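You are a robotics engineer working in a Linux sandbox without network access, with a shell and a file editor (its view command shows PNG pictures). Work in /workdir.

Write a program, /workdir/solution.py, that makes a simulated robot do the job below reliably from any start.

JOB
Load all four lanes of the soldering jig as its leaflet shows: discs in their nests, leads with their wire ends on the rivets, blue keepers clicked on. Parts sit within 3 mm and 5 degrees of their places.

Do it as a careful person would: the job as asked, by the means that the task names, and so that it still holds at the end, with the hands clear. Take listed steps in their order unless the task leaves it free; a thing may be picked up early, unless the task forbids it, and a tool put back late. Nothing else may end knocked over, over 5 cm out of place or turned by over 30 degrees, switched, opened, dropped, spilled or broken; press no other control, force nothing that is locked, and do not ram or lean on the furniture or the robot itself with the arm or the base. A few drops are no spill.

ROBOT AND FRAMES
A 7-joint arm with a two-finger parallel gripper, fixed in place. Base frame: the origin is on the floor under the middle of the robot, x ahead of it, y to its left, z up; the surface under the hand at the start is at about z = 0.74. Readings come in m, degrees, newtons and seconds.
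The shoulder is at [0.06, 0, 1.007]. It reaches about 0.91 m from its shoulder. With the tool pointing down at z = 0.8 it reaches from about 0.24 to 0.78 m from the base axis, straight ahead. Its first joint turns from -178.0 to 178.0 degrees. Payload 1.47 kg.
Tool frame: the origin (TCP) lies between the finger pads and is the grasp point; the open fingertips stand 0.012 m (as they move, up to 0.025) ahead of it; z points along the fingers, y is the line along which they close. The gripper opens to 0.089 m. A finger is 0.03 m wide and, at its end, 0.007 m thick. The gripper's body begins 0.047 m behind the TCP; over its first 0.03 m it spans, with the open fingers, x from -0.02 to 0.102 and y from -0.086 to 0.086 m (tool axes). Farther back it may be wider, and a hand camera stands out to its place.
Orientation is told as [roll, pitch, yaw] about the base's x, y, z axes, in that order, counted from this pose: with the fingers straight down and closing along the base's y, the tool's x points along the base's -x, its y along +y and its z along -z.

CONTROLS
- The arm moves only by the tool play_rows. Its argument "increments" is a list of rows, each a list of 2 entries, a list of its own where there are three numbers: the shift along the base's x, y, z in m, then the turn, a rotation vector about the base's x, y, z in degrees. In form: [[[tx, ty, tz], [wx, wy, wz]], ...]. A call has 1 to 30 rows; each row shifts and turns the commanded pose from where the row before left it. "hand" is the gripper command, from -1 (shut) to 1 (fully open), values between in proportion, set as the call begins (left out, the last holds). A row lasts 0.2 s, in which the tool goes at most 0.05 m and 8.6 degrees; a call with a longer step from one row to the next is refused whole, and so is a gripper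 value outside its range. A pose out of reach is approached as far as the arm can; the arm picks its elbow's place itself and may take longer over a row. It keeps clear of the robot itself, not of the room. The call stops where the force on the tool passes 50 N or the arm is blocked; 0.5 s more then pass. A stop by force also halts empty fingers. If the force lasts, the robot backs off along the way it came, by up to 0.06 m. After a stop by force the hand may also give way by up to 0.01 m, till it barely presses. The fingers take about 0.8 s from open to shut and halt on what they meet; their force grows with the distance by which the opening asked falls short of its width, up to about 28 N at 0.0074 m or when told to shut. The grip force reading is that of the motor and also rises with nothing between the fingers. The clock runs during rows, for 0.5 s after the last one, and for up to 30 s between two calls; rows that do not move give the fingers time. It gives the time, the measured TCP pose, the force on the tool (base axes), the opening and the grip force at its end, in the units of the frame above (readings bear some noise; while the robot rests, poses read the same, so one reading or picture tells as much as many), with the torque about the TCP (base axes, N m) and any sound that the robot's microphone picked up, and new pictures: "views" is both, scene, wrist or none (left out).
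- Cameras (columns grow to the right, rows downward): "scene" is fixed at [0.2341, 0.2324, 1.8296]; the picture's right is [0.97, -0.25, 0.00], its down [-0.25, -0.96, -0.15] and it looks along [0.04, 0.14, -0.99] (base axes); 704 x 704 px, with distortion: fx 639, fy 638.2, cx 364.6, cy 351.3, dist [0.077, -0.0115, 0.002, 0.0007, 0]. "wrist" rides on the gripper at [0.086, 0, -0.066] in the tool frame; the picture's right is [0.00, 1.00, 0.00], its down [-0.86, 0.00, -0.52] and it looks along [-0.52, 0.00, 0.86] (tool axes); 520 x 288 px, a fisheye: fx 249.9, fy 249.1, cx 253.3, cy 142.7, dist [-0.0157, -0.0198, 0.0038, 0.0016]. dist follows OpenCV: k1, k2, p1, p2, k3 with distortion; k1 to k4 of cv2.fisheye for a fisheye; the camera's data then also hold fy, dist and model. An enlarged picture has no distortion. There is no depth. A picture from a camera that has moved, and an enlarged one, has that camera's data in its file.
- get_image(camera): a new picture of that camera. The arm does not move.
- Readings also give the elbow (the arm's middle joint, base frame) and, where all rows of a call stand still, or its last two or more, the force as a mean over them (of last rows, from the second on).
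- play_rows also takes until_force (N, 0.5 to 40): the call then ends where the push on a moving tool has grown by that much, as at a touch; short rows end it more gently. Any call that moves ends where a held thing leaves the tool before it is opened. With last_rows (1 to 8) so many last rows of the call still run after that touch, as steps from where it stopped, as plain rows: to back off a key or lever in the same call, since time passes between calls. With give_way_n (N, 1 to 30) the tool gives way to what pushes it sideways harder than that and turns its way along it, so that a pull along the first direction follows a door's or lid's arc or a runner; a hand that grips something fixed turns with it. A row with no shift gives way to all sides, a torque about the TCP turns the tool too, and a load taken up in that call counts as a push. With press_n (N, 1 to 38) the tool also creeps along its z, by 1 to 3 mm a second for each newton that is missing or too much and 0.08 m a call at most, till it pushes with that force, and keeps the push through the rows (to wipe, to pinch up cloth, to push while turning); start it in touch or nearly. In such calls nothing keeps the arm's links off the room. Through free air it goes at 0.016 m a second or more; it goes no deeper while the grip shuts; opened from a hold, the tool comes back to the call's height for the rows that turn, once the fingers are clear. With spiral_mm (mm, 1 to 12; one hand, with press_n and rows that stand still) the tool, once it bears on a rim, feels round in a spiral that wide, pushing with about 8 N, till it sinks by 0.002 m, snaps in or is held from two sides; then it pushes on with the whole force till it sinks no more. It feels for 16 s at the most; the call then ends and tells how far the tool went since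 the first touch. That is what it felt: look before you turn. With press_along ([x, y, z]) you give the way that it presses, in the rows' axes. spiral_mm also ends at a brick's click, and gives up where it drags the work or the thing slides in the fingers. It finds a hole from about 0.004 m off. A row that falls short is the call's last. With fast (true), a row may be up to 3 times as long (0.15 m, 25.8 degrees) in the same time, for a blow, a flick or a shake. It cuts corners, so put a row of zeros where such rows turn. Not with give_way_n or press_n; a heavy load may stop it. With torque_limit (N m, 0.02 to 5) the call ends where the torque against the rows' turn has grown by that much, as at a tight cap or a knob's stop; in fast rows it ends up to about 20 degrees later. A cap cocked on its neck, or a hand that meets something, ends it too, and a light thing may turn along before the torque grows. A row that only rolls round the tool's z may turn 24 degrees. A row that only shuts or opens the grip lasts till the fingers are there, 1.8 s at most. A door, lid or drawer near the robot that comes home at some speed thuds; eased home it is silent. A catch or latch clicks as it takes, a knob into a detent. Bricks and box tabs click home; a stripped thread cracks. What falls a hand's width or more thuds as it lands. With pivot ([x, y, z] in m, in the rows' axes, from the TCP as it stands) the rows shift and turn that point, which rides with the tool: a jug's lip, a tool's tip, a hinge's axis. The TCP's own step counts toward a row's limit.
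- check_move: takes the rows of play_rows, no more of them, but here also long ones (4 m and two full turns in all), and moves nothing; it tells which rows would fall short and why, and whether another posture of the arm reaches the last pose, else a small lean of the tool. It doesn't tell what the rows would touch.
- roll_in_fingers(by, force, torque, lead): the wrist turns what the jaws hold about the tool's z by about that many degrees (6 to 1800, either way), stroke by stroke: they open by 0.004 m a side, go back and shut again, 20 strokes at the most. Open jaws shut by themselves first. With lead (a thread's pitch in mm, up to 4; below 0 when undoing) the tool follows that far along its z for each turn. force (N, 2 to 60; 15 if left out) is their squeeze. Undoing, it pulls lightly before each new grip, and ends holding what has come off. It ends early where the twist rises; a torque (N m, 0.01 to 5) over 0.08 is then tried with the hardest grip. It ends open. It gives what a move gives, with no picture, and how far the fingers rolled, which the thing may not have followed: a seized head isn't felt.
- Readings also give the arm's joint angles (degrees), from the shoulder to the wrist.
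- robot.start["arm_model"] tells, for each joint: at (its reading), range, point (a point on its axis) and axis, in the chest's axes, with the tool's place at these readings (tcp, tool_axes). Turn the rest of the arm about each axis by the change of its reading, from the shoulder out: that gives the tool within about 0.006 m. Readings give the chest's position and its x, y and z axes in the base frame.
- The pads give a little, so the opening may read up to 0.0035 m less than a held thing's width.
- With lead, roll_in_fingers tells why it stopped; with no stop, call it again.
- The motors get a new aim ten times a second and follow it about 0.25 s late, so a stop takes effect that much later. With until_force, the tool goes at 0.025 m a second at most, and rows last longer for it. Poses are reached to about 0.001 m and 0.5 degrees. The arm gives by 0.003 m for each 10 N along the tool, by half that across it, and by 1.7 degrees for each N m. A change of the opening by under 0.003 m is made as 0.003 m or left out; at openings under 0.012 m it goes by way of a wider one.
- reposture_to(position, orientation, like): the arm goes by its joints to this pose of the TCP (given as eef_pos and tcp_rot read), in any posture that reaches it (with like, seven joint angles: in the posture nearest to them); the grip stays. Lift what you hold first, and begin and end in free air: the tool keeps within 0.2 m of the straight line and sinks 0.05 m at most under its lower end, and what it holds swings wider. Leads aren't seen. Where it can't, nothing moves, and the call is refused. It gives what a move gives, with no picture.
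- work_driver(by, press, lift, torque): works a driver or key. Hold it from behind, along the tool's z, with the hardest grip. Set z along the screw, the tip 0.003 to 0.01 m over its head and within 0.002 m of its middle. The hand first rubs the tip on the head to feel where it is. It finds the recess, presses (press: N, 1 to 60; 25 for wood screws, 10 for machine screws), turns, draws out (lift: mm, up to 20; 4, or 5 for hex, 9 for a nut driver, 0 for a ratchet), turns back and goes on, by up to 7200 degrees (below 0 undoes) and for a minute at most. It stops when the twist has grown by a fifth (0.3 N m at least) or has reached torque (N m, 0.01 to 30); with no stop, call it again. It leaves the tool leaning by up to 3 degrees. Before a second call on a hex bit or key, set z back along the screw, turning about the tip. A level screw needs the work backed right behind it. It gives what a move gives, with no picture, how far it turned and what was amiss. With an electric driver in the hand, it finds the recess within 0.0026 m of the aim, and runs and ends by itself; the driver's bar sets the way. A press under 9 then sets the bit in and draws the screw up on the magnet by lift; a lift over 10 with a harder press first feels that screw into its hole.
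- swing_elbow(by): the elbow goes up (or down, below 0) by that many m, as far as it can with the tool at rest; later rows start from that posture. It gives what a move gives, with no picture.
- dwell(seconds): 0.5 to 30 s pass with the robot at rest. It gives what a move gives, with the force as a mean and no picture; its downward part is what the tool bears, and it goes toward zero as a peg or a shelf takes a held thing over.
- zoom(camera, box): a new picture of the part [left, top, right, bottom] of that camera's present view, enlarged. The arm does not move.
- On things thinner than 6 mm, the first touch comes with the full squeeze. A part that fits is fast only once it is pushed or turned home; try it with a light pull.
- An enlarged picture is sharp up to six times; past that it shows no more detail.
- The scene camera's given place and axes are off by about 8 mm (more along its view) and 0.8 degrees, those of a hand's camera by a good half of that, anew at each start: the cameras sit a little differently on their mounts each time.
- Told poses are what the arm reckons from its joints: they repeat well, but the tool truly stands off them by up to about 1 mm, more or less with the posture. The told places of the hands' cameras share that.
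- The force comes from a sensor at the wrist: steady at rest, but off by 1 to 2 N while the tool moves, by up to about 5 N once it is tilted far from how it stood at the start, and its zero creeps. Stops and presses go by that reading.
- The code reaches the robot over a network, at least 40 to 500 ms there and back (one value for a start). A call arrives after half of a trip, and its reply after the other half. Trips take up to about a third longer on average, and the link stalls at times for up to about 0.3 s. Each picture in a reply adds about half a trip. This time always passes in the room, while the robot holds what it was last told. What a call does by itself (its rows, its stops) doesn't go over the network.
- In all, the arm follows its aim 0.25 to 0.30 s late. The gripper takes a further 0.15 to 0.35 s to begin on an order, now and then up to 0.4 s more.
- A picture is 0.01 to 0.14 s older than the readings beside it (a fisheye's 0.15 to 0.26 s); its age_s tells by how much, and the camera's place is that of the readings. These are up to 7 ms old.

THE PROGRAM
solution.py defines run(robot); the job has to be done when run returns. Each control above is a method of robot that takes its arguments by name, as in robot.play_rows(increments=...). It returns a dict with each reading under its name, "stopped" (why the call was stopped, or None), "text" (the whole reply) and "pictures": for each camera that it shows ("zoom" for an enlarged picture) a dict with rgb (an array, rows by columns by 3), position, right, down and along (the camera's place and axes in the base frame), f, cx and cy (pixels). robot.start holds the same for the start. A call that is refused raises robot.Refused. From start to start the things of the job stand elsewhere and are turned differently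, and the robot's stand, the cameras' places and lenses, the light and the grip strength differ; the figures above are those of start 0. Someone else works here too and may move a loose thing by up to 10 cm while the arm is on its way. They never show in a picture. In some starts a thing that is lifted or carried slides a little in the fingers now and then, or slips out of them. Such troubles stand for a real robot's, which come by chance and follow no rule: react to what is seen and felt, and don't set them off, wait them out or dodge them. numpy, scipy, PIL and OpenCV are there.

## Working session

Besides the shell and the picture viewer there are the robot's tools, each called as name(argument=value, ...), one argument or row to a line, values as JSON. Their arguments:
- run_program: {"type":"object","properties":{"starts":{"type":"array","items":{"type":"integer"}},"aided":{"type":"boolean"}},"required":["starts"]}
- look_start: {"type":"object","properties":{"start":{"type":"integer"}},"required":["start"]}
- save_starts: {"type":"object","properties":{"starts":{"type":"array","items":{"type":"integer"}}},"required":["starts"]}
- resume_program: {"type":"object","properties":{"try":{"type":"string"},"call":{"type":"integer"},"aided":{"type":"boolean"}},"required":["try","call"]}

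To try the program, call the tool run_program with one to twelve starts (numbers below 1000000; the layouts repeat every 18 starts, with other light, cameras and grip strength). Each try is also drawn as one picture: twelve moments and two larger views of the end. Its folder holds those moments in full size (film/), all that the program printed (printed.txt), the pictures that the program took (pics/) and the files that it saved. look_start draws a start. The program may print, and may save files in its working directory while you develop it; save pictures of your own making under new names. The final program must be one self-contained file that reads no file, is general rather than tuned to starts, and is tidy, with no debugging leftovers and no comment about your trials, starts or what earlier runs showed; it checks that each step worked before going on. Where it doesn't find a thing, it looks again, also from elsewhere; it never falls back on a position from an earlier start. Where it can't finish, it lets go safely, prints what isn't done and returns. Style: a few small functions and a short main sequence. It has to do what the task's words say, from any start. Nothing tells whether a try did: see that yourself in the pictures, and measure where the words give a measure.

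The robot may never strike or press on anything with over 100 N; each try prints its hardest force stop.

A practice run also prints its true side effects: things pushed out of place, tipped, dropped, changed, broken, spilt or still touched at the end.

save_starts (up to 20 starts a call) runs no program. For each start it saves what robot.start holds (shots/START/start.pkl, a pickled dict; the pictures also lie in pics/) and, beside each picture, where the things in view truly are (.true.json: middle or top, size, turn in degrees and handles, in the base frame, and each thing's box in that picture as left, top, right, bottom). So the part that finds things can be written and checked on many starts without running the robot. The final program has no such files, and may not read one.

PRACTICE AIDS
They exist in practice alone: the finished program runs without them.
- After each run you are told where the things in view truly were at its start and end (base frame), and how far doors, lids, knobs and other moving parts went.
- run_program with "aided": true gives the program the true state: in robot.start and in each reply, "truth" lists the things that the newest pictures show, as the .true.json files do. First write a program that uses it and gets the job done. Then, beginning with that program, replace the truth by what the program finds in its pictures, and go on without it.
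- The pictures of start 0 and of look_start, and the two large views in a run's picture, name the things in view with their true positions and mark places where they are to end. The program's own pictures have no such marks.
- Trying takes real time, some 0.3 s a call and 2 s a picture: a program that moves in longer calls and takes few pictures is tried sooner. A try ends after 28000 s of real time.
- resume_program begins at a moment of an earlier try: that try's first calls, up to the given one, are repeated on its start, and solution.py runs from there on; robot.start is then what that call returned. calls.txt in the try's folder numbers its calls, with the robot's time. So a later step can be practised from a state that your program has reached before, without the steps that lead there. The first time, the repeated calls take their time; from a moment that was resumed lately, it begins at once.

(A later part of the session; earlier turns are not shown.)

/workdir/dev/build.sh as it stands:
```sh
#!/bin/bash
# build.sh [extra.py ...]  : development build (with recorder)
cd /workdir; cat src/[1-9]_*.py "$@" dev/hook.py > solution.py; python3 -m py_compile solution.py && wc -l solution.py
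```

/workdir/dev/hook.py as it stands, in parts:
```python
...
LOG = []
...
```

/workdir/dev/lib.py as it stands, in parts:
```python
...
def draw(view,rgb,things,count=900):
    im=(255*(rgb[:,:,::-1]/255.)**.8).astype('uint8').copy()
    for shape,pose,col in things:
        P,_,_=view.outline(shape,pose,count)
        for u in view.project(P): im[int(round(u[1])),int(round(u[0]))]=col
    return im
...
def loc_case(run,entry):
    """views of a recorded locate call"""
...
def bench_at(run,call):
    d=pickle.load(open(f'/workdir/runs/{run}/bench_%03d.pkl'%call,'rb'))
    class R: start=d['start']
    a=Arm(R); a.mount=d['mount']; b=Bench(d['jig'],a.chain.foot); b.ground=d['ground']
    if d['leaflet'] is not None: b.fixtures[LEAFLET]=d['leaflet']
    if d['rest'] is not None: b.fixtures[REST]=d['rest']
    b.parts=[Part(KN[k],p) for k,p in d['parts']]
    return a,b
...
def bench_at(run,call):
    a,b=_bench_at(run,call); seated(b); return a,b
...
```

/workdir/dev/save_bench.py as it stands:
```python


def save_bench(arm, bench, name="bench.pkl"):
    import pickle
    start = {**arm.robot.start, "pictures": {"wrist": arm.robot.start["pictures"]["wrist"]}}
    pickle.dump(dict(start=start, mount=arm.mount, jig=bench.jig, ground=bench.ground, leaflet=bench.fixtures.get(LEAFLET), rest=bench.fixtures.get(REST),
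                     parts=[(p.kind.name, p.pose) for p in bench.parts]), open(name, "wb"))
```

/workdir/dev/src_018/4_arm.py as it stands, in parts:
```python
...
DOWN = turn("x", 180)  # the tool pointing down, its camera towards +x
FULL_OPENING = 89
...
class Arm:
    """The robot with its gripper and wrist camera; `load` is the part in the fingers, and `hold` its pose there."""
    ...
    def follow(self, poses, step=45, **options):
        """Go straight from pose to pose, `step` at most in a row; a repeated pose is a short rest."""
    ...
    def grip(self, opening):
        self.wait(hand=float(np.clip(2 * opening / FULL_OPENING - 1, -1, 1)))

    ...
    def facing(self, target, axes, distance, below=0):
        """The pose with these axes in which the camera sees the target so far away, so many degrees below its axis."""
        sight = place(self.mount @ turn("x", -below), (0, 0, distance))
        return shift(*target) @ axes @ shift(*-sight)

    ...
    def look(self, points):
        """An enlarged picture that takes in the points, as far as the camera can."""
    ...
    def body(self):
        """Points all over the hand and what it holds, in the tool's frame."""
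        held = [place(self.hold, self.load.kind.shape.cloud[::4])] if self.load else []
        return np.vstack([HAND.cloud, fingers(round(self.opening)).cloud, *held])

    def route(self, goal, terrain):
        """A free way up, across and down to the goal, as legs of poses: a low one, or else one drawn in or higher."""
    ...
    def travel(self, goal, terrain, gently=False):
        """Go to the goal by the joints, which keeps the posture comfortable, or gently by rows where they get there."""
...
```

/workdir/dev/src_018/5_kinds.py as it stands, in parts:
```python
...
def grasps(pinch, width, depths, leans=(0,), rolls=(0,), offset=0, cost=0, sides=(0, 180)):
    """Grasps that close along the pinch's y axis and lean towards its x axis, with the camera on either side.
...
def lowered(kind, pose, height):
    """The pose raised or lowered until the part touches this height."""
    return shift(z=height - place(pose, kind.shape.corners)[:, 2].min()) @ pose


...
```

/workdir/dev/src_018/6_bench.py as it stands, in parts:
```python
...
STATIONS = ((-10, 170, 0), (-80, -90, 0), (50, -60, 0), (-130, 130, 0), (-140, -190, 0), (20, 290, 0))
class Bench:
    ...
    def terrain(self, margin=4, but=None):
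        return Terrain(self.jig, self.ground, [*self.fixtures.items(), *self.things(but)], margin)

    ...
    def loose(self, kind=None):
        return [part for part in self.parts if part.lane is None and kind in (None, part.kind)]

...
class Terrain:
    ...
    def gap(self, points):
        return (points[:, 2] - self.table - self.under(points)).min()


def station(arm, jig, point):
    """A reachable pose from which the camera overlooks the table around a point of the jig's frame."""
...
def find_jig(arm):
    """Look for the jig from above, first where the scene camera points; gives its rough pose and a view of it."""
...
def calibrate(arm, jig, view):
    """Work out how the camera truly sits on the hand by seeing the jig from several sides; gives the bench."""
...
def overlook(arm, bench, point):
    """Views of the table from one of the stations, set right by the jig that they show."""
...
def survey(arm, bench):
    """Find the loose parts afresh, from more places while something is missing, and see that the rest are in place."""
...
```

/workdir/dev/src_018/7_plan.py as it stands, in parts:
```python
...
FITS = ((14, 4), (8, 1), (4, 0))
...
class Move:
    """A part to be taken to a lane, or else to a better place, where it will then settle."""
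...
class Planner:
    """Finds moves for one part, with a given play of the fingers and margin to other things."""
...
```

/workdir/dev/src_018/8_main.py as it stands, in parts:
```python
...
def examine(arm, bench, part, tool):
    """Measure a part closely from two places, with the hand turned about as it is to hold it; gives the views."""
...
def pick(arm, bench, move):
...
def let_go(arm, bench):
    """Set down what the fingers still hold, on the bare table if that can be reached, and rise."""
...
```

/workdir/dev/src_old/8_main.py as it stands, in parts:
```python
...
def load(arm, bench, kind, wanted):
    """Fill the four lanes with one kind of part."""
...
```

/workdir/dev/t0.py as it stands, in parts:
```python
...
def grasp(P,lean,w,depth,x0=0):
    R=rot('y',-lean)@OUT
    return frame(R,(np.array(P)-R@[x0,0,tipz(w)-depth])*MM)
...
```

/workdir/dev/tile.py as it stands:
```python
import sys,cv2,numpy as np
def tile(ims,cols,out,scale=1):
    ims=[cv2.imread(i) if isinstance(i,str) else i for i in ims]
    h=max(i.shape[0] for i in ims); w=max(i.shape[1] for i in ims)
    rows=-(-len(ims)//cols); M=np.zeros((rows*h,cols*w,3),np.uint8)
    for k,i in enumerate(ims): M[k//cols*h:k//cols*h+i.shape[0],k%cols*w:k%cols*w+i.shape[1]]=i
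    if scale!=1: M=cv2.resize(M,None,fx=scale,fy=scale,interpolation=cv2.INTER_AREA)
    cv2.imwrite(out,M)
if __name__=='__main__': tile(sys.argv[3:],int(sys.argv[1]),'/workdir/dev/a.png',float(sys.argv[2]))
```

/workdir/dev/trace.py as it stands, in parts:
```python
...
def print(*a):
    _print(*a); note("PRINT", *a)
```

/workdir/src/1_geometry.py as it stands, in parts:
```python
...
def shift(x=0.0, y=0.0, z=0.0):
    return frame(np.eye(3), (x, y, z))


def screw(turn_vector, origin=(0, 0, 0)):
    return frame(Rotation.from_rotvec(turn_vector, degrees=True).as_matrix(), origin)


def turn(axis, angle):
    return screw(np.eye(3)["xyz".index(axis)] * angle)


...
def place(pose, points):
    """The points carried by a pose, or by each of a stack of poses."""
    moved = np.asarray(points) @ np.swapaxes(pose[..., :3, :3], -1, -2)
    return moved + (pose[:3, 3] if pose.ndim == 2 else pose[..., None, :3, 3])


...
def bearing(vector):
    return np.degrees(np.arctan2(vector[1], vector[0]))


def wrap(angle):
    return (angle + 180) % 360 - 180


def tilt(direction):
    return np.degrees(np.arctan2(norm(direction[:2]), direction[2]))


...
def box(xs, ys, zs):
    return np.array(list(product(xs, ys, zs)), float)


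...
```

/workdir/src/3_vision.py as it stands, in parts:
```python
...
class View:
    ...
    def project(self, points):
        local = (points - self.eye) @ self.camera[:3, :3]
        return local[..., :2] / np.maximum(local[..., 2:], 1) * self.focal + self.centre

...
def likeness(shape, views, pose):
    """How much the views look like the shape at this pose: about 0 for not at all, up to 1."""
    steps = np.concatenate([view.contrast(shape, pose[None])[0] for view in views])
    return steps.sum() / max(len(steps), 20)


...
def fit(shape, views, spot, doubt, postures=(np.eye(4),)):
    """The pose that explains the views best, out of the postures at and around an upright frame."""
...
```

```bash
cd /workdir; for r in runs/01[6-8]_*; do echo "== $r $(tail -1 $r/printed.txt)"; grep -E "MOVE|PRINT" $r/log.txt | grep -B1 -E "slipped|left the|turned in|slid too" | grep -v '^--' | cut -c1-150; done
```

```text
== runs/016_start0 sim 892 cpu 124 calls 594 pics 126
== runs/016_start11 sim 1052 cpu 213 calls 614 pics 135
 169.2 MOVE disc c1.3 o14 lane 78 pick [664   1   1 148] put [660   0  -1 -15] from [ 144 -196    0] to [85 78]
 185.5 PRINT Setback: the disc has slid too far in the fingers.
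== runs/016_start14 sim 812 cpu 115 calls 565 pics 109
== runs/016_start17 sim 826 cpu 84 calls 493 pics 99
 728.0 MOVE keeper c0.0 o14 lane -78 pick [536   0   0   2] put [623   0   0  -2] from [-114 -264    0] to [  0 -78]
 742.1 PRINT Setback: the keeper slipped out of the fingers.
== runs/016_start2 sim 800 cpu 173 calls 447 pics 114
 330.3 MOVE lead c0.1 o14 lane -78 pick [499   0   0 -31] put [432   0   0  11] from [-182  261   25] to [-185  -78]
 341.7 PRINT Setback: the lead slipped out of the fingers.
 445.6 MOVE lead c1.4 o14 lane -26 pick [ 581    0    3 -176] put [381   0   0   4] from [ 69 143  11] to [-185  -26]
 461.2 PRINT Setback: the lead slipped out of the fingers.
== runs/016_start5 sim 1076 cpu 187 calls 665 pics 135
 248.1 MOVE lead c7.2 o4 lane None pick [ 458  -20   -7 -111] put [ 589  -18   -9 -107] from [-17 -90  10] to [ 150 -135]
 266.7 PRINT Setback: the lead has turned in the fingers.
 556.7 MOVE lead c5.0 o14 lane None pick [784   0 -18 -52] put [402   8 -19 -20] from [-109  336   23] to [-105 -179]
 581.2 PRINT Setback: the lead has slid too far in the fingers.
== runs/016_start7 sim 1005 cpu 131 calls 623 pics 119
== runs/016_start9 sim 758 cpu 88 calls 519 pics 102
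== runs/017_start19 sim 767 cpu 102 calls 503 pics 93
== runs/017_start20 sim 881 cpu 124 calls 554 pics 103
== runs/017_start21 sim 942 cpu 91 calls 496 pics 93
== runs/017_start22 sim 1099 cpu 112 calls 575 pics 104
== runs/017_start23 sim 1225 cpu 264 calls 792 pics 166
 820.0 MOVE keeper c0.0 o14 lane None pick [280   0   0 123] put [517   0 -62   0] from [-138 -241    6] to [  98 -246]
 832.4 PRINT Setback: the keeper slipped out of the fingers.
== runs/017_start24 sim 1121 cpu 256 calls 655 pics 112
  96.7 MOVE disc c0.7 o14 lane 78 pick [ 431  -11   39 -164] put [677  -4 -40  -6] from [-213 -238    0] to [85 77]
 113.2 PRINT Setback: the disc slipped out of the fingers.
 245.0 MOVE disc c1.2 o14 lane -26 pick [548   4  26  -9] put [ 677    1  -27 -178] from [-26 -81  10] to [ 85 -25]
 258.4 PRINT Setback: the disc slipped out of the fingers.
== runs/017_start26 sim 775 cpu 114 calls 521 pics 99
== runs/017_start28 sim 890 cpu 157 calls 531 pics 103
 242.5 MOVE disc c0.0 o14 lane -78 pick [351 -22 -16 -53] put [564   3 -27   7] from [-147 -146    0] to [ 84 -78]
 256.2 PRINT Setback: the disc slipped out of the fingers.
== runs/017_start30 sim 970 cpu 155 calls 550 pics 120
== runs/017_start31 sim 723 cpu 85 calls 479 pics 91
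== runs/017_start33 sim 827 cpu 106 calls 522 pics 95
== runs/017_start34 sim 820 cpu 101 calls 490 pics 91
== runs/018_start38 sim 1031 cpu 499 calls 498 pics 152
 350.5 MOVE lead c1.8 o14 lane None pick [557   1 -12   4] put [618   5 -14  19] from [ 68 143  12] to [ 111 -205]
 363.6 PRINT Setback: the lead slipped out of the fingers.
== runs/018_start45 sim 1068 cpu 99 calls 542 pics 101
== runs/018_start48 sim 457 cpu 213 calls 230 pics 73
 102.1 MOVE disc c0.0 o14 lane 26 pick [483  26  -6  77] put [562   3 -27   7] from [-138 -260    0] to [85 26]
 114.7 PRINT Setback: the disc slipped out of the fingers.
== runs/018_start51 sim 904 cpu 104 calls 545 pics 97
```

```bash
cd /workdir; cat > dev/scatter.py <<'EOF'


# ---- development: drop parts at random and photograph them
def _things(robot):
    t = robot.get_image(camera="scene").get("truth")
    return t["things"] if isinstance(t, dict) else t
def run(robot):
    import pickle
    arm = Arm(robot); bench = calibrate(arm, *find_jig(arm)); survey(arm, bench)
    rng = np.random.default_rng(int(abs(bench.jig[0, 3]) * 1000)); cases = []
    def park(): arm.travel(station(arm, bench.jig, STATIONS[4]), bench.terrain())
    todo = bench.loose(DISC) + bench.loose(KEEPER)[:3] + bench.loose(LEAD)[:3]
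    for part in todo:
        try:
            pl = Planner(arm, bench, part, *FITS[0]); grasp = next(pl.grasps(), None)
            if grasp is None: continue
            examine(arm, bench, part, part.pose @ grasp.pose)
            pick(arm, bench, Move(part, grasp, grasp.width + 14, None, None))
            for _ in range(200):
                if part.kind is LEAD: at = (rng.uniform(-220, -120), rng.uniform(-200, 200)); spin = turn("z", rng.normal() * 25)
                else:
                    at = (rng.uniform(-200, 110), rng.uniform(-110, 110)) if rng.random() < 0.6 else (rng.uniform(-200, 110), rng.uniform(-250, 250))
                    spin = turn("z", rng.uniform(-180, 180)) @ screw(rng.normal(size=3) * (15, 40, 0))
                goal = bench.jig @ shift(*at, 0) @ spin
                goal = lowered(part.kind, goal, bench.jig[2, 3] + 64) @ inv(arm.hold)
                if goal[2, 2] < -0.6 and bench.terrain(1, but=part).gap(place(goal, arm.body())) > 5 and arm.route(goal, bench.terrain(1, but=part)): break
            else:
                let_go(arm, bench); continue
            arm.travel(goal, bench.terrain(1, but=part), gently=True)
            arm.load = None; here = place(arm.pose @ arm.hold, part.kind.shape.middle)
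            v = rng.normal(size=2) * 6
            arm.follow([shift(*(v * k), 0) @ goal for k in range(1, 5)], hand=0.2)
            arm.grip(FULL_OPENING); arm.follow([shift(z=60) @ arm.aim])
            bench.parts.remove(part)
            views = overlook(arm, bench, STATIONS[0]); views = overlook(arm, bench, STATIONS[1]) + views
            old = [place(p.pose, p.kind.shape.middle) for p in bench.parts if p.kind is part.kind] + [c["centre"] for c in cases if c["kind"] == part.kind.name]
            T = {tuple(x["centre"]): x for c in [LOG[v.call][2].get("truth") for v in views] for x in ((c["things"] if isinstance(c, dict) else c) or []) if x["name"].endswith(part.kind.name)}
            T = [x for x in T.values() if all(norm(1000 * np.array(x["centre"]) - o) > 9 for o in old)]
            if not T: print("lost", part.kind.name); continue
            x = min(T, key=lambda x: norm(1000 * np.array(x["centre"]) - here)); target = 1000 * np.array(x["centre"])
            out = bearing(target - arm.chain.foot[:3, 3]); close = []; terrain = bench.terrain()
            reach = 170 if part.kind is LEAD else 32
            for twist, lean, side in ((0, 31, 0), (0, 31, 65), (70, 0, 0), (0, 0, 0), (-70, 0, 0)):
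                if part.kind is LEAD: twist += wrap(2 * (x["yaw"] - out)) / 2
                pose = arm.facing(target, turn("z", out + twist) @ turn("y", -lean) @ DOWN, 240 if part.kind is LEAD else 190, -5) @ shift(y=side)
                if terrain.gap(place(pose, arm.body())) > 25 and arm.route(pose, terrain):
                    arm.travel(pose, terrain); close.append(arm.look(target + box(*[(-reach, reach)] * 2, (-20, 20))))
            cases.append(dict(kind=part.kind.name, truth=x, centre=target, far=[(v.call, v.camera, []) for v in views], close=[(v.call, v.camera, []) for v in close],
                              parts=[(p.kind.name, p.pose) for p in bench.parts]))
            pickle.dump(cases, open("cases.pkl", "wb"))
            print(part.kind.name, place(inv(bench.jig), target).astype(int), x["tilt"])
        except (Trouble, robot.Refused) as t:
            print("trouble", t); let_go(arm, bench)
EOF
dev/build.sh dev/save_bench.py dev/trace.py dev/scatter.py
```

```text
1466 solution.py
```

run_program(
  starts=[1,3,4,6,8,10,13,15],
  aided=true,
)

```text
start 1: the program ran to its end; ended at 509 s after 345 calls; force stops 0; side effects: none; picture: runs/019_start1/film.png
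truly, at the start (base frame, m): black holder disc middle [0.49, 0.246, 0.751], turned 169.0 degrees; straight holder lead middle [0.212, 0.632, 0.766], turned -45.0 degrees; black holder disc middle [0.769, 0.386, 0.751], turned 5.0 degrees; straight holder lead middle [0.242, 0.603, 0.766], turned -45.0 degrees; black holder disc middle [0.622, 0.42, 0.751], turned -54.0 degrees; straight holder lead middle [0.199, 0.697, 0.747], turned -44.0 degrees; black holder disc middle [0.56, 0.166, 0.751], turned 179.0 degrees; straight holder lead middle [0.378, 0.57, 0.756], turned 125.0 degrees; blue keeper middle [0.695, 0.321, 0.747], turned -63.0 degrees; blue keeper middle [0.519, 0.197, 0.747], turned 49.0 degrees; blue keeper middle [0.649, 0.286, 0.747], turned 176.0 degrees; blue keeper middle [0.551, 0.307, 0.747], turned 145.0 degrees
truly, at the end (base frame, m): black holder disc middle [0.344, 0.488, 0.753], turned 94.0 degrees; straight holder lead middle [0.385, 0.421, 0.77], turned 177.0 degrees; black holder disc middle [0.769, 0.386, 0.751], turned 5.0 degrees; straight holder lead middle [0.553, 0.241, 0.747], turned -73.0 degrees; black holder disc middle [0.669, 0.453, 0.743], turned 171.0 degrees; straight holder lead middle [0.463, 0.387, 0.778], turned -57.0 degrees; black holder disc middle [0.502, 0.569, 0.775], turned -25.0 degrees; straight holder lead middle [0.374, 0.575, 0.752], turned 127.0 degrees; blue keeper middle [0.564, 0.438, 0.757], turned 116.0 degrees; blue keeper middle [0.519, 0.197, 0.747], turned 49.0 degrees; blue keeper middle [0.303, 0.441, 0.757], turned -36.0 degrees; blue keeper middle [0.395, 0.473, 0.757], turned -153.0 degrees; lead rest middle [0.232, 0.563, 0.754], turned -45.0 degrees; leaflet middle [0.641,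 0.711, 0.873], turned -49.0 degrees
trouble the disc slipped out of the fingers
trouble the disc is not where it was
disc [85 42 34] 38
disc [-101   91   12] 154
keeper [-58  49  16] 90
keeper [-146   90   16] 90
keeper [ 37 -94  16] 90
lead [-107 -227    6] 14
lead [-101   18   29] 156
lead [-69 -59  37] 59
sim 508 cpu 51 calls 346 pics 97

start 3: the program ran to its end; ended at 563 s after 406 calls; force stops 0; side effects: none; picture: runs/019_start3/film.png
truly, at the start (base frame, m): black holder disc middle [0.428, -0.315, 0.751], turned -26.0 degrees; straight holder lead middle [0.399, 0.199, 0.766], turned -88.0 degrees; black holder disc middle [0.589, -0.311, 0.751], turned -103.0 degrees; straight holder lead middle [0.434, 0.268, 0.747], turned -97.0 degrees; black holder disc middle [0.234, -0.318, 0.751], turned 27.0 degrees; straight holder lead middle [0.402, 0.115, 0.766], turned -88.0 degrees; black holder disc middle [0.516, -0.277, 0.751], turned -136.0 degrees; straight holder lead middle [0.483, 0.028, 0.747], turned 87.0 degrees; blue keeper middle [0.484, -0.369, 0.747], turned -17.0 degrees; blue keeper middle [0.401, -0.256, 0.747], turned -142.0 degrees; blue keeper middle [0.325, -0.251, 0.747], turned -38.0 degrees; blue keeper middle [0.327, -0.349, 0.747], turned 151.0 degrees; lead rest middle [0.366, 0.135, 0.754], turned -88.0 degrees
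truly, at the end (base frame, m): black holder disc middle [0.337, 0.075, 0.759], turned 48.0 degrees; straight holder lead middle [0.382, -0.322, 0.748], turned -145.0 degrees; black holder disc middle [0.449, -0.158, 0.761], turned -14.0 degrees; straight holder lead middle [0.403, -0.066, 0.777], turned -91.0 degrees; black holder disc middle [0.386, -0.168, 0.761], turned 128.0 degrees; straight holder lead middle [0.372, -0.017, 0.771], turned -89.0 degrees; black holder disc middle [0.444, -0.116, 0.761], turned -59.0 degrees; straight holder lead middle [0.483, 0.028, 0.747], turned 87.0 degrees; blue keeper middle [0.411, -0.317, 0.747], turned 73.0 degrees; blue keeper middle [0.339, -0.036, 0.763], turned -29.0 degrees; blue keeper middle [0.418, -0.151, 0.757], turned 71.0 degrees; blue keeper middle [0.327, -0.349, 0.747], turned 151.0 degrees; leaflet middle [0.771, -0.164, 0.873], turned -93.0 degrees
disc [-25 -61  19] 0
disc [-134  169   17] 0
disc [-27 -20  19] 0
disc [ -75 -107   19] 0
keeper [ -60 -222    5] 90
keeper [-53 -56  15] 90
keeper [-133   58   21] 130
lead [-68  28  35] 22
lead [-99  77  29] 60
lead [ -89 -227    6] 2
sim 563 cpu 53 calls 407 pics 114

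start 4: the program ran to its end; ended at 456 s after 302 calls; force stops 0; side effects: none; picture: runs/019_start4/film.png
truly, at the start (base frame, m): black holder disc middle [0.523, -0.185, 0.751], turned -6.0 degrees; straight holder lead middle [0.464, 0.385, 0.757], turned -84.0 degrees; black holder disc middle [0.289, -0.143, 0.751], turned -49.0 degrees; straight holder lead middle [0.509, 0.313, 0.766], turned -90.0 degrees; black holder disc middle [0.493, -0.273, 0.751], turned -118.0 degrees; straight holder lead middle [0.466, -0.062, 0.756], turned -178.0 degrees; black holder disc middle [0.654, -0.058, 0.751], turned -112.0 degrees; straight holder lead middle [0.512, 0.182, 0.747], turned -97.0 degrees; blue keeper middle [0.371, -0.255, 0.747], turned 86.0 degrees; blue keeper middle [0.374, -0.182, 0.747], turned -99.0 degrees; blue keeper middle [0.319, -0.206, 0.747], turned -103.0 degrees; blue keeper middle [0.583, -0.178, 0.747], turned -160.0 degrees; leaflet middle [0.796, -0.039, 0.873], turned -93.0 degrees
truly, at the end (base frame, m): black holder disc middle [0.626, -0.051, 0.762], turned -76.0 degrees; straight holder lead middle [0.48, 0.165, 0.759], turned 134.0 degrees; black holder disc middle [0.508, 0.264, 0.759], turned -94.0 degrees; straight holder lead middle [0.441, -0.167, 0.757], turned -94.0 degrees; black holder disc middle [0.676, -0.037, 0.751], turned -102.0 degrees; straight holder lead middle [0.466, -0.062, 0.756], turned -178.0 degrees; black holder disc middle [0.647, -0.056, 0.751], turned -33.0 degrees; straight holder lead middle [0.515, 0.185, 0.747], turned -94.0 degrees; blue keeper middle [0.584, 0.13, 0.75], turned 57.0 degrees; blue keeper middle [0.374, -0.183, 0.747], turned -99.0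 degrees; blue keeper middle [0.695, 0.099, 0.753], turned -61.0 degrees; blue keeper middle [0.568, -0.121, 0.752], turned -74.0 degrees; lead rest middle [0.474, 0.292, 0.754], turned -90.0 degrees; leaflet middle [0.796, -0.039, 0.873], turned -93.0 degrees; yellow tray middle [0.35, 0.535, 0.755], turned -90.0 degrees
disc [127 -46  10] 0
disc [102 -56  21] 171
disc [-14 258  18] 0
trouble the keeper slipped out of the fingers
keeper [ 60 124   9] 180
keeper [171  93  12] 130
lead [ -82 -172   16] 29
lead [-43 159  18] 106
trouble the lead is not where it was
sim 456 cpu 42 calls 303 pics 82

start 6: the program ran to its end; ended at 621 s after 381 calls; force stops 0; side effects: none; picture: runs/019_start6/film.png
truly, at the start (base frame, m): black holder disc middle [0.718, 0.342, 0.751], turned -59.0 degrees; straight holder lead middle [0.317, 0.435, 0.747], turned 138.0 degrees; black holder disc middle [0.486, 0.086, 0.751], turned 27.0 degrees; straight holder lead middle [0.171, 0.571, 0.761], turned 125.0 degrees; black holder disc middle [0.609, 0.272, 0.751], turned -79.0 degrees; straight holder lead middle [0.234, 0.529, 0.766], turned -46.0 degrees; black holder disc middle [0.54, 0.067, 0.751], turned -34.0 degrees; straight holder lead middle [0.263, 0.498, 0.766], turned -46.0 degrees; blue keeper middle [0.654, 0.333, 0.747], turned -33.0 degrees; blue keeper middle [0.687, 0.395, 0.747], turned 140.0 degrees; blue keeper middle [0.626, 0.193, 0.747], turned 147.0 degrees; blue keeper middle [0.512, 0.142, 0.747], turned 112.0 degrees
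truly, at the end (base frame, m): black holder disc middle [0.267, 0.392, 0.748], turned 8.0 degrees; straight holder lead middle [0.317, 0.435, 0.747], turned 138.0 degrees; black holder disc middle [0.523, 0.296, 0.748], turned 132.0 degrees; straight holder lead middle [0.505, 0.293, 0.771], turned 155.0 degrees; black holder disc middle [0.413, 0.333, 0.761], turned -32.0 degrees; straight holder lead middle [0.234, 0.529, 0.766], turned -46.0 degrees; black holder disc middle [0.502, 0.412, 0.761], turned 33.0 degrees; straight holder lead middle [0.476, 0.32, 0.775], turned 123.0 degrees; blue keeper middle [0.405, 0.283, 0.757], turned -129.0 degrees; blue keeper middle [0.568, 0.43, 0.77], turned 0.0 degrees; blue keeper middle [0.485, 0.451, 0.757], turned -105.0 degrees; blue keeper middle [0.512, 0.142, 0.747], turned 112.0 degrees; lead rest middle [0.194, 0.519, 0.754], turned -46.0 degrees; leaflet middle [0.549, 0.662, 0.873], turned -33.0 degrees; yellow tray middle [-0.025, 0.661, 0.755], turned -45.0 degrees; folded teal t-shirt middle [0.113, 0.931, 0.769], turned -44.0 degrees
disc [-156  134    7] 172
disc [47 11 20] 0
disc [ -42 -114    7] 171
disc [-93 -11  20] 0
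keeper [39 22 16] 90
keeper [ 83 -51  29] 72
keeper [-135  -40   16] 90
lead [-58 -63  34] 179
lead [ -57 -103   30] 170
trouble the lead is not where it was
sim 621 cpu 44 calls 382 pics 106

start 8: the program ran to its end; ended at 709 s after 402 calls; force stops 0; side effects: none; picture: runs/019_start8/film.png
truly, at the start (base frame, m): black holder disc middle [0.717, 0.306, 0.751], turned -153.0 degrees; straight holder lead middle [0.252, 0.763, 0.747], turned -43.0 degrees; black holder disc middle [0.598, 0.388, 0.751], turned 64.0 degrees; straight holder lead middle [0.275, 0.674, 0.766], turned -39.0 degrees; black holder disc middle [0.519, 0.289, 0.751], turned 172.0 degrees; straight holder lead middle [0.308, 0.647, 0.766], turned -39.0 degrees; black holder disc middle [0.732, 0.4, 0.751], turned 40.0 degrees; straight holder lead middle [0.34, 0.621, 0.766], turned -39.0 degrees; blue keeper middle [0.634, 0.234, 0.747], turned 4.0 degrees; blue keeper middle [0.513, 0.166, 0.747], turned 167.0 degrees; blue keeper middle [0.629, 0.339, 0.747], turned 37.0 degrees; blue keeper middle [0.577, 0.188, 0.747], turned -94.0 degrees
truly, at the end (base frame, m): black holder disc middle [0.681, 0.289, 0.743], turned 178.0 degrees; straight holder lead middle [0.252, 0.763, 0.747], turned -43.0 degrees; black holder disc middle [0.534, 0.451, 0.761], turned -82.0 degrees; straight holder lead middle [0.445, 0.467, 0.778], turned -99.0 degrees; black holder disc middle [0.563, 0.366, 0.751], turned -104.0 degrees; straight holder lead middle [0.466, 0.381, 0.778], turned -50.0 degrees; black holder disc middle [0.105, 0.576, 0.743], turned -67.0 degrees; straight holder lead middle [0.51, 0.315, 0.769], turned 169.0 degrees; blue keeper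 middle [0.36, 0.3, 0.757], turned -131.0 degrees; blue keeper middle [0.513, 0.166, 0.747], turned 167.0 degrees; blue keeper middle [0.634, 0.33, 0.75], turned 146.0 degrees; blue keeper middle [0.526, 0.221, 0.75], turned -79.0 degrees; leaflet middle [0.704, 0.657, 0.873], turned -44.0 degrees; lead rest middle [0.269, 0.633, 0.754], turned -39.0 degrees
disc [  12 -282    3] 154
disc [-190  328    3] 154
disc [ 23 -63  21] 0
disc [ -16 -144   11] 0
keeper [   8 -219   10] 0
keeper [-208  -51   24] 116
trouble the keeper slipped out of the fingers
lead [-25  12  35] 18
lead [-74 -63  42] 11
lead [ -89 -142   29] 171
sim 708 cpu 52 calls 403 pics 110

start 10: the program ran to its end; ended at 643 s after 401 calls; force stops 0; side effects: none; picture: runs/019_start10/film.png
truly, at the start (base frame, m): black holder disc middle [0.611, -0.28, 0.751], turned 109.0 degrees; straight holder lead middle [0.453, 0.308, 0.766], turned -90.0 degrees; black holder disc middle [0.419, -0.223, 0.751], turned 175.0 degrees; straight holder lead middle [0.472, 0.365, 0.747], turned 85.0 degrees; black holder disc middle [0.375, -0.144, 0.751], turned 101.0 degrees; straight holder lead middle [0.453, 0.224, 0.766], turned -90.0 degrees; black holder disc middle [0.529, -0.286, 0.751], turned -112.0 degrees; straight holder lead middle [0.431, 0.13, 0.752], turned 81.0 degrees; blue keeper middle [0.426, -0.164, 0.747], turned -113.0 degrees; blue keeper middle [0.538, -0.233, 0.747], turned 7.0 degrees; blue keeper middle [0.555, -0.168, 0.747], turned -61.0 degrees; blue keeper middle [0.311, -0.249, 0.747], turned 71.0 degrees
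truly, at the end (base frame, m): black holder disc middle [0.547, 0.074, 0.753], turned -95.0 degrees; straight holder lead middle [0.494, -0.081, 0.756], turned -124.0 degrees; black holder disc middle [0.494, -0.015, 0.761], turned -61.0 degrees; straight holder lead middle [0.426, -0.088, 0.767], turned -80.0 degrees; black holder disc middle [0.41, -0.049, 0.753], turned 1.0 degrees; straight holder lead middle [0.457, -0.158, 0.747], turned -87.0 degrees; black holder disc middle [0.542, -0.083, 0.764], turned 37.0 degrees; straight holder lead middle [0.431, 0.13, 0.753], turned 81.0 degrees; blue keeper middle [0.46, 0.1, 0.757], turned -108.0 degrees; blue keeper middle [0.552, -0.015, 0.76], turned 114.0 degrees; blue keeper middle [0.455, 0.038, 0.76], turned -89.0 degrees; blue keeper middle [0.311, -0.249, 0.747], turned 71.0 degrees; leaflet middle [0.777, -0.029, 0.873], turned -88.0 degrees; lead rest middle [0.417, 0.245, 0.754], turned -90.0 degrees
disc [24 68 11] 154
disc [ 20 -87  22] 16
disc [-28 -20  19] 0
disc [-114  -49   24] 88
keeper [ 29 -20  18] 0
keeper [-67  32  18] 0
keeper [-62  94  15] 90
lead [ -66 -163    5] 2
lead [-28 -86  14] 54
lead [-96 -93  25] 5
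sim 643 cpu 53 calls 402 pics 113

start 13: the program ran to its end; ended at 601 s after 358 calls; force stops 0; side effects: none; picture: runs/019_start13/film.png
truly, at the start (base frame, m): black holder disc middle [0.617, -0.179, 0.751], turned -53.0 degrees; straight holder lead middle [0.457, 0.258, 0.766], turned -90.0 degrees; black holder disc middle [0.612, -0.243, 0.751], turned -137.0 degrees; straight holder lead middle [0.436, 0.317, 0.747], turned 90.0 degrees; black holder disc middle [0.499, -0.21, 0.751], turned -20.0 degrees; straight holder lead middle [0.456, 0.174, 0.766], turned -90.0 degrees; black holder disc middle [0.525, -0.267, 0.751], turned -108.0 degrees; straight holder lead middle [0.435, -0.012, 0.755], turned 156.0 degrees; blue keeper middle [0.306, -0.254, 0.747], turned 163.0 degrees; blue keeper middle [0.305, -0.333, 0.747], turned 153.0 degrees; blue keeper middle [0.372, -0.287, 0.747], turned -15.0 degrees; blue keeper middle [0.628, -0.31, 0.747], turned -150.0 degrees; lead rest middle [0.421, 0.196, 0.754], turned -90.0 degrees; leaflet middle [0.783, -0.104, 0.873], turned -94.0 degrees
truly, at the end (base frame, m): black holder disc middle [0.615, -0.269, 0.751], turned -44.0 degrees; straight holder lead middle [0.498, -0.202, 0.754], turned 104.0 degrees; black holder disc middle [0.362, 0.083, 0.751], turned 126.0 degrees; straight holder lead middle [0.468, -0.175, 0.759], turned -72.0 degrees; black holder disc middle [0.61, -0.1, 0.772], turned 135.0 degrees; straight holder lead middle [0.498, 0.02, 0.777], turned 111.0 degrees; black holder disc middle [0.458, -0.2, 0.743], turned -109.0 degrees; straight holder lead middle [0.435, -0.012, 0.755], turned 156.0 degrees; blue keeper middle [0.56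, -0.259, 0.747], turned -154.0 degrees; blue keeper middle [0.305, -0.333, 0.747], turned 153.0 degrees; blue keeper middle [0.429, -0.213, 0.747], turned 162.0 degrees; blue keeper middle [0.628, -0.31, 0.747], turned -150.0 degrees; leaflet middle [0.783, -0.104, 0.873], turned -94.0 degrees; lead rest middle [0.421, 0.196, 0.754], turned -90.0 degrees
disc [-159  128   11] 0
trouble the fingers did not shut squarely on the disc
disc [ -73 -161    3] 154
disc [ 86 -55  32] 8
keeper [ -95 -168    7] 90
trouble the fingers met something on their way to the keeper
keeper [  35 -214    7] 90
lead [-24  64  37] 172
lead [ -25 -166   14] 5
lead [ -55 -129   19] 4
sim 600 cpu 45 calls 359 pics 97

start 15: the program ran to its end; ended at 652 s after 415 calls; force stops 0; side effects: none; picture: runs/019_start15/film.png
truly, at the start (base frame, m): black holder disc middle [0.721, 0.238, 0.751], turned 10.0 degrees; straight holder lead middle [0.294, 0.506, 0.766], turned -44.0 degrees; black holder disc middle [0.514, 0.064, 0.751], turned -45.0 degrees; straight holder lead middle [0.237, 0.552, 0.747], turned 142.0 degrees; black holder disc middle [0.621, 0.153, 0.751], turned -16.0 degrees; straight holder lead middle [0.355, 0.448, 0.766], turned -44.0 degrees; black holder disc middle [0.591, 0.054, 0.751], turned 119.0 degrees; straight holder lead middle [0.444, 0.433, 0.753], turned 150.0 degrees; blue keeper middle [0.752, 0.332, 0.747], turned -58.0 degrees; blue keeper middle [0.791, 0.253, 0.747], turned -49.0 degrees; blue keeper middle [0.701, 0.155, 0.747], turned -97.0 degrees; blue keeper middle [0.794, 0.166, 0.747], turned 161.0 degrees; lead rest middle [0.315, 0.437, 0.754], turned -44.0 degrees; leaflet middle [0.755, 0.555, 0.873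], turned -45.0 degrees
truly, at the end (base frame, m): black holder disc middle [0.533, 0.221, 0.761], turned 80.0 degrees; straight holder lead middle [0.519, 0.237, 0.761], turned 105.0 degrees; black holder disc middle [0.583, 0.377, 0.761], turned -68.0 degrees; straight holder lead middle [0.583, 0.234, 0.759], turned 103.0 degrees; black holder disc middle [0.615, 0.489, 0.743], turned -109.0 degrees; straight holder lead middle [0.448, 0.331, 0.77], turned 102.0 degrees; black holder disc middle [0.366, 0.339, 0.751], turned 110.0 degrees; straight holder lead middle [0.445, 0.432, 0.753], turned 149.0 degrees; blue keeper middle [0.634, 0.355, 0.76], turned 45.0 degrees; blue keeper middle [0.692, 0.199, 0.747], turned 99.0 degrees; blue keeper middle [0.701, 0.155, 0.747], turned -97.0 degrees; blue keeper middle [0.555, 0.286, 0.757], turned -11.0 degrees; lead rest middle [0.315, 0.437, 0.754], turned -44.0 degrees; leaflet middle [0.755, 0.555, 0.873], turned -45.0 degrees
disc [-92 -75  20] 0
disc [158  55   2] 154
disc [56  0 20] 0
disc [-123  125   10] 0
keeper [-27 -45  16] 90
keeper [ 76 -52  19] 0
keeper [   7 -203    6] 90
lead [-91 -58  20] 176
lead [ -44 -102   18] 173
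lead [-71  62  29] 135
sim 652 cpu 54 calls 416 pics 115
```

```bash
cd /workdir; cat >> dev/lib.py <<'EOF'
def cases(kind=None,pat='019'):
    out=[]
    for f in sorted(glob.glob(f'/workdir/runs/{pat}_start*/cases.pkl')):
        run=f.split('/')[-2]
        for c in pickle.load(open(f,'rb')):
            if kind in (None,c['kind']):
                c['run']=run; c['benchcall']=int(sorted(glob.glob(f'/workdir/runs/{run}/bench_*.pkl'))[0][-7:-4]); out.append(c)
    return out
def case_views(c,which='close'): return loc_case(c['run'],dict(views=c[which]))
def label(im,t): im=im.copy(); cv2.putText(im,str(t),(8,40),0,1.3,(0,255,255),3); return im
EOF
cat > dev/r1.py <<'EOF'
exec(open('/workdir/dev/lib.py').read())
C=cases(sys.argv[1]); ims=[]
for i,c in enumerate(C):
    V=case_views(c); print(i,c['run'],len(V),c['truth']['tilt'],end='; ')
    ims.append(label(draw(V[0],V[0].rgb,[]),'%d t%d'%(i,c['truth']['tilt'])))
tile(ims,6,'/workdir/dev/a.png',0.5)
EOF
python3 dev/r1.py disc
```

```text
0 019_start1 2 38; 1 019_start1 5 154; 2 019_start10 4 154; 3 019_start10 4 16; 4 019_start10 5 0; 5 019_start10 3 88; 6 019_start13 3 0; 7 019_start13 4 154; 8 019_start13 5 8; 9 019_start15 5 0; 10 019_start15 2 154; 11 019_start15 5 0; 12 019_start15 4 0; 13 019_start3 5 0; 14 019_start3 3 0; 15 019_start3 5 0; 16 019_start3 5 0; 17 019_start4 2 0; 18 019_start4 4 171; 19 019_start4 5 0; 20 019_start6 4 172; 21 019_start6 5 0; 22 019_start6 4 171; 23 019_start6 4 0; 24 019_start8 5 154; 25 019_start8 5 154; 26 019_start8 5 0; 27 019_start8 5 0; 
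```

View /workdir/dev/a.png

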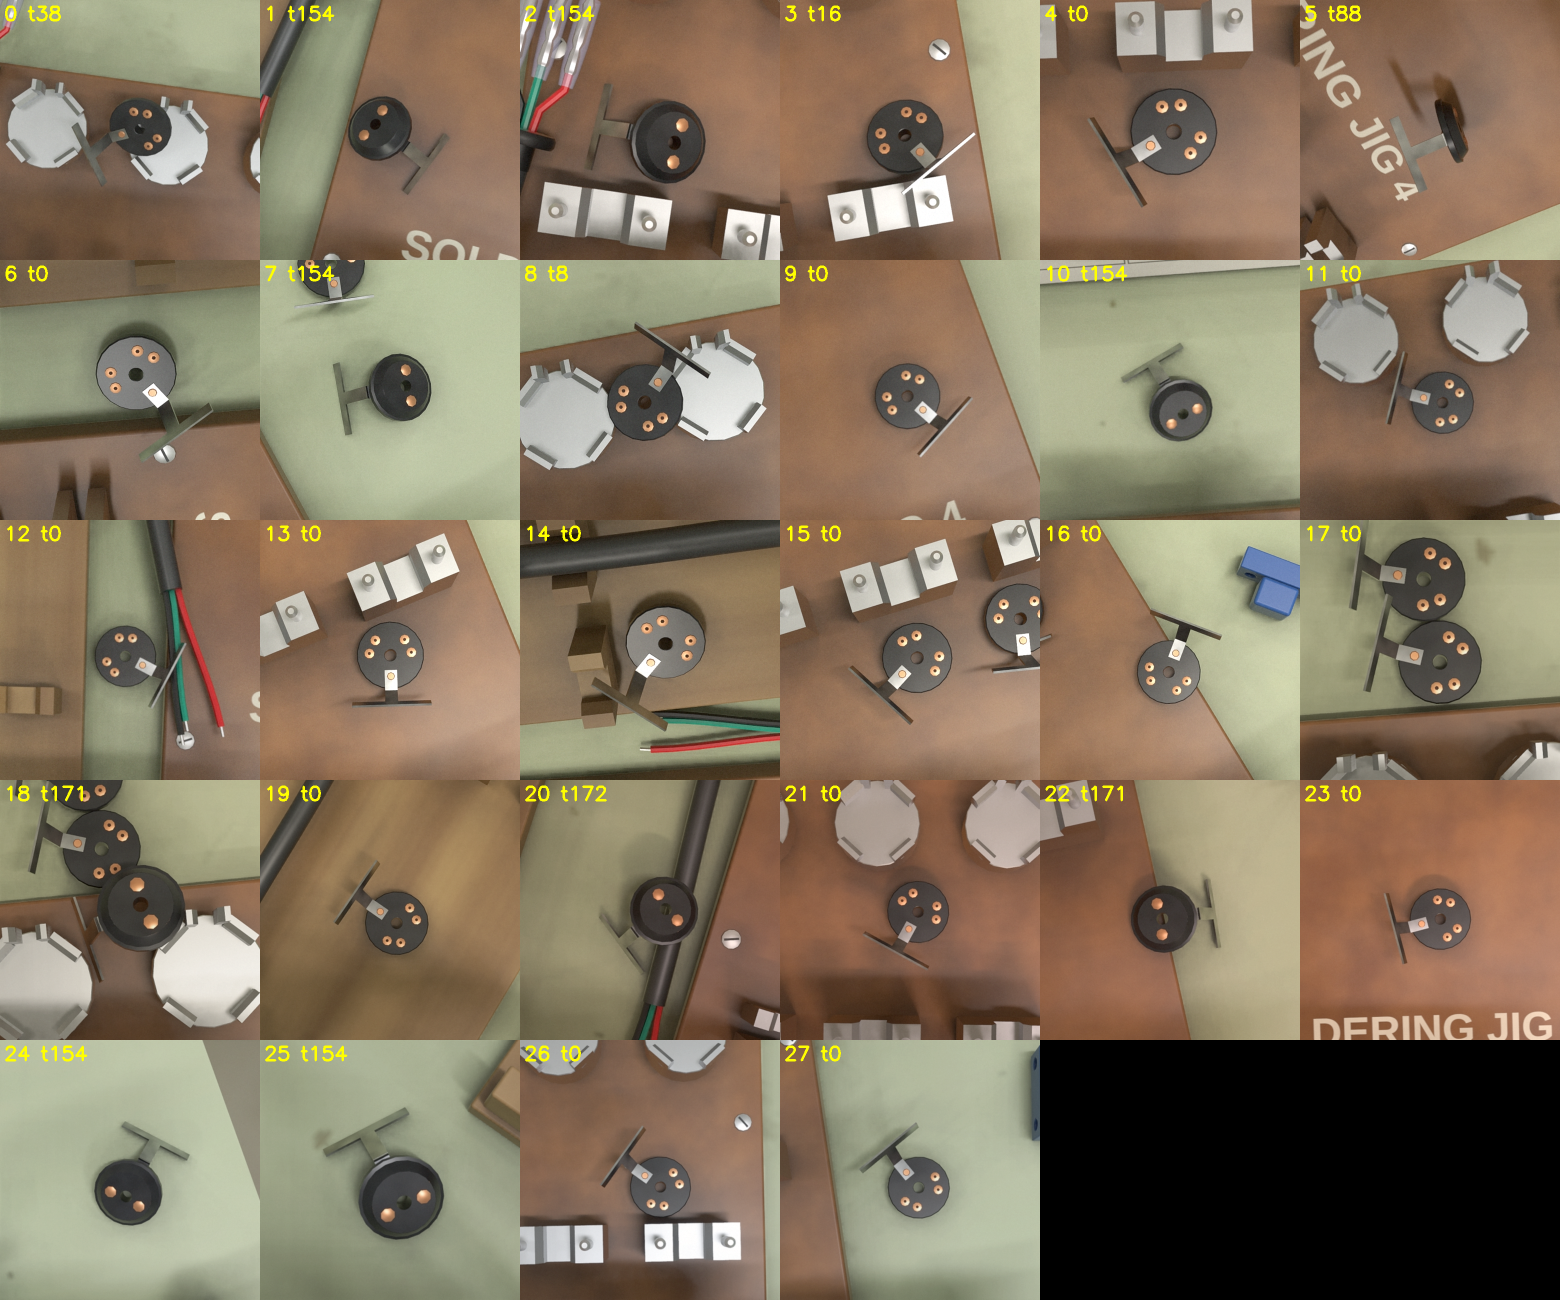

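```bash
cd /workdir; python3 dev/r1.py keeper; cp dev/a.png dev/b.png; cat > dev/r2.py <<'EOF'
exec(open('/workdir/dev/lib.py').read())
C=cases('disc'); ims=[]
for i in (25,24,1):
    c=C[i]; V=case_views(c); a,b=bench_at(c['run'],c['benchcall'])
    spot=shift(*c['centre'])@shift(z=4)
    P=[turn('z',y)@turn('y',-154.9)@shift(*-DISC.shape.middle*(1,1,.4)) for y in range(0,360,20)]
    p=fit(DISC.shape,V,spot,(2,2,8,4,4,5),P); print(tilt(p[:3,2]),place(p,DISC.shape.corners)[:,2].min()-b.jig[2,3],likeness(DISC.shape,V,p))
    for v in V[:1]+V[2:4]:
        u=v.project(place(p,(5,0,5))).astype(int); im=draw(v,v.rgb,[(DISC.shape,p,(0,255,255))],400)
        ims.append(cv2.resize(im[max(u[1]-130,0):u[1]+130,max(u[0]-130,0):u[0]+130],(520,520),interpolation=cv2.INTER_CUBIC))
tile(ims,3,'/workdir/dev/a.png',0.9)
EOF
python3 dev/r2.py
```

```text
0 019_start1 5 90; 1 019_start1 4 90; 2 019_start1 5 90; 3 019_start10 4 0; 4 019_start10 4 0; 5 019_start10 5 90; 6 019_start13 4 90; 7 019_start13 5 90; 8 019_start15 5 90; 9 019_start15 5 0; 10 019_start15 5 90; 11 019_start3 4 90; 12 019_start3 5 90; 13 019_start3 3 130; 14 019_start4 4 180; 15 019_start4 2 130; 16 019_start6 5 90; 17 019_start6 5 72; 18 019_start6 4 90; 19 019_start8 5 0; 20 019_start8 5 116; 158.97242460319768 -2.491427428464249 0.3000151
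152.64270927682531 -0.9163790482747345 0.49700245
154.6654800296862 9.685045635032338 0.33832815
```

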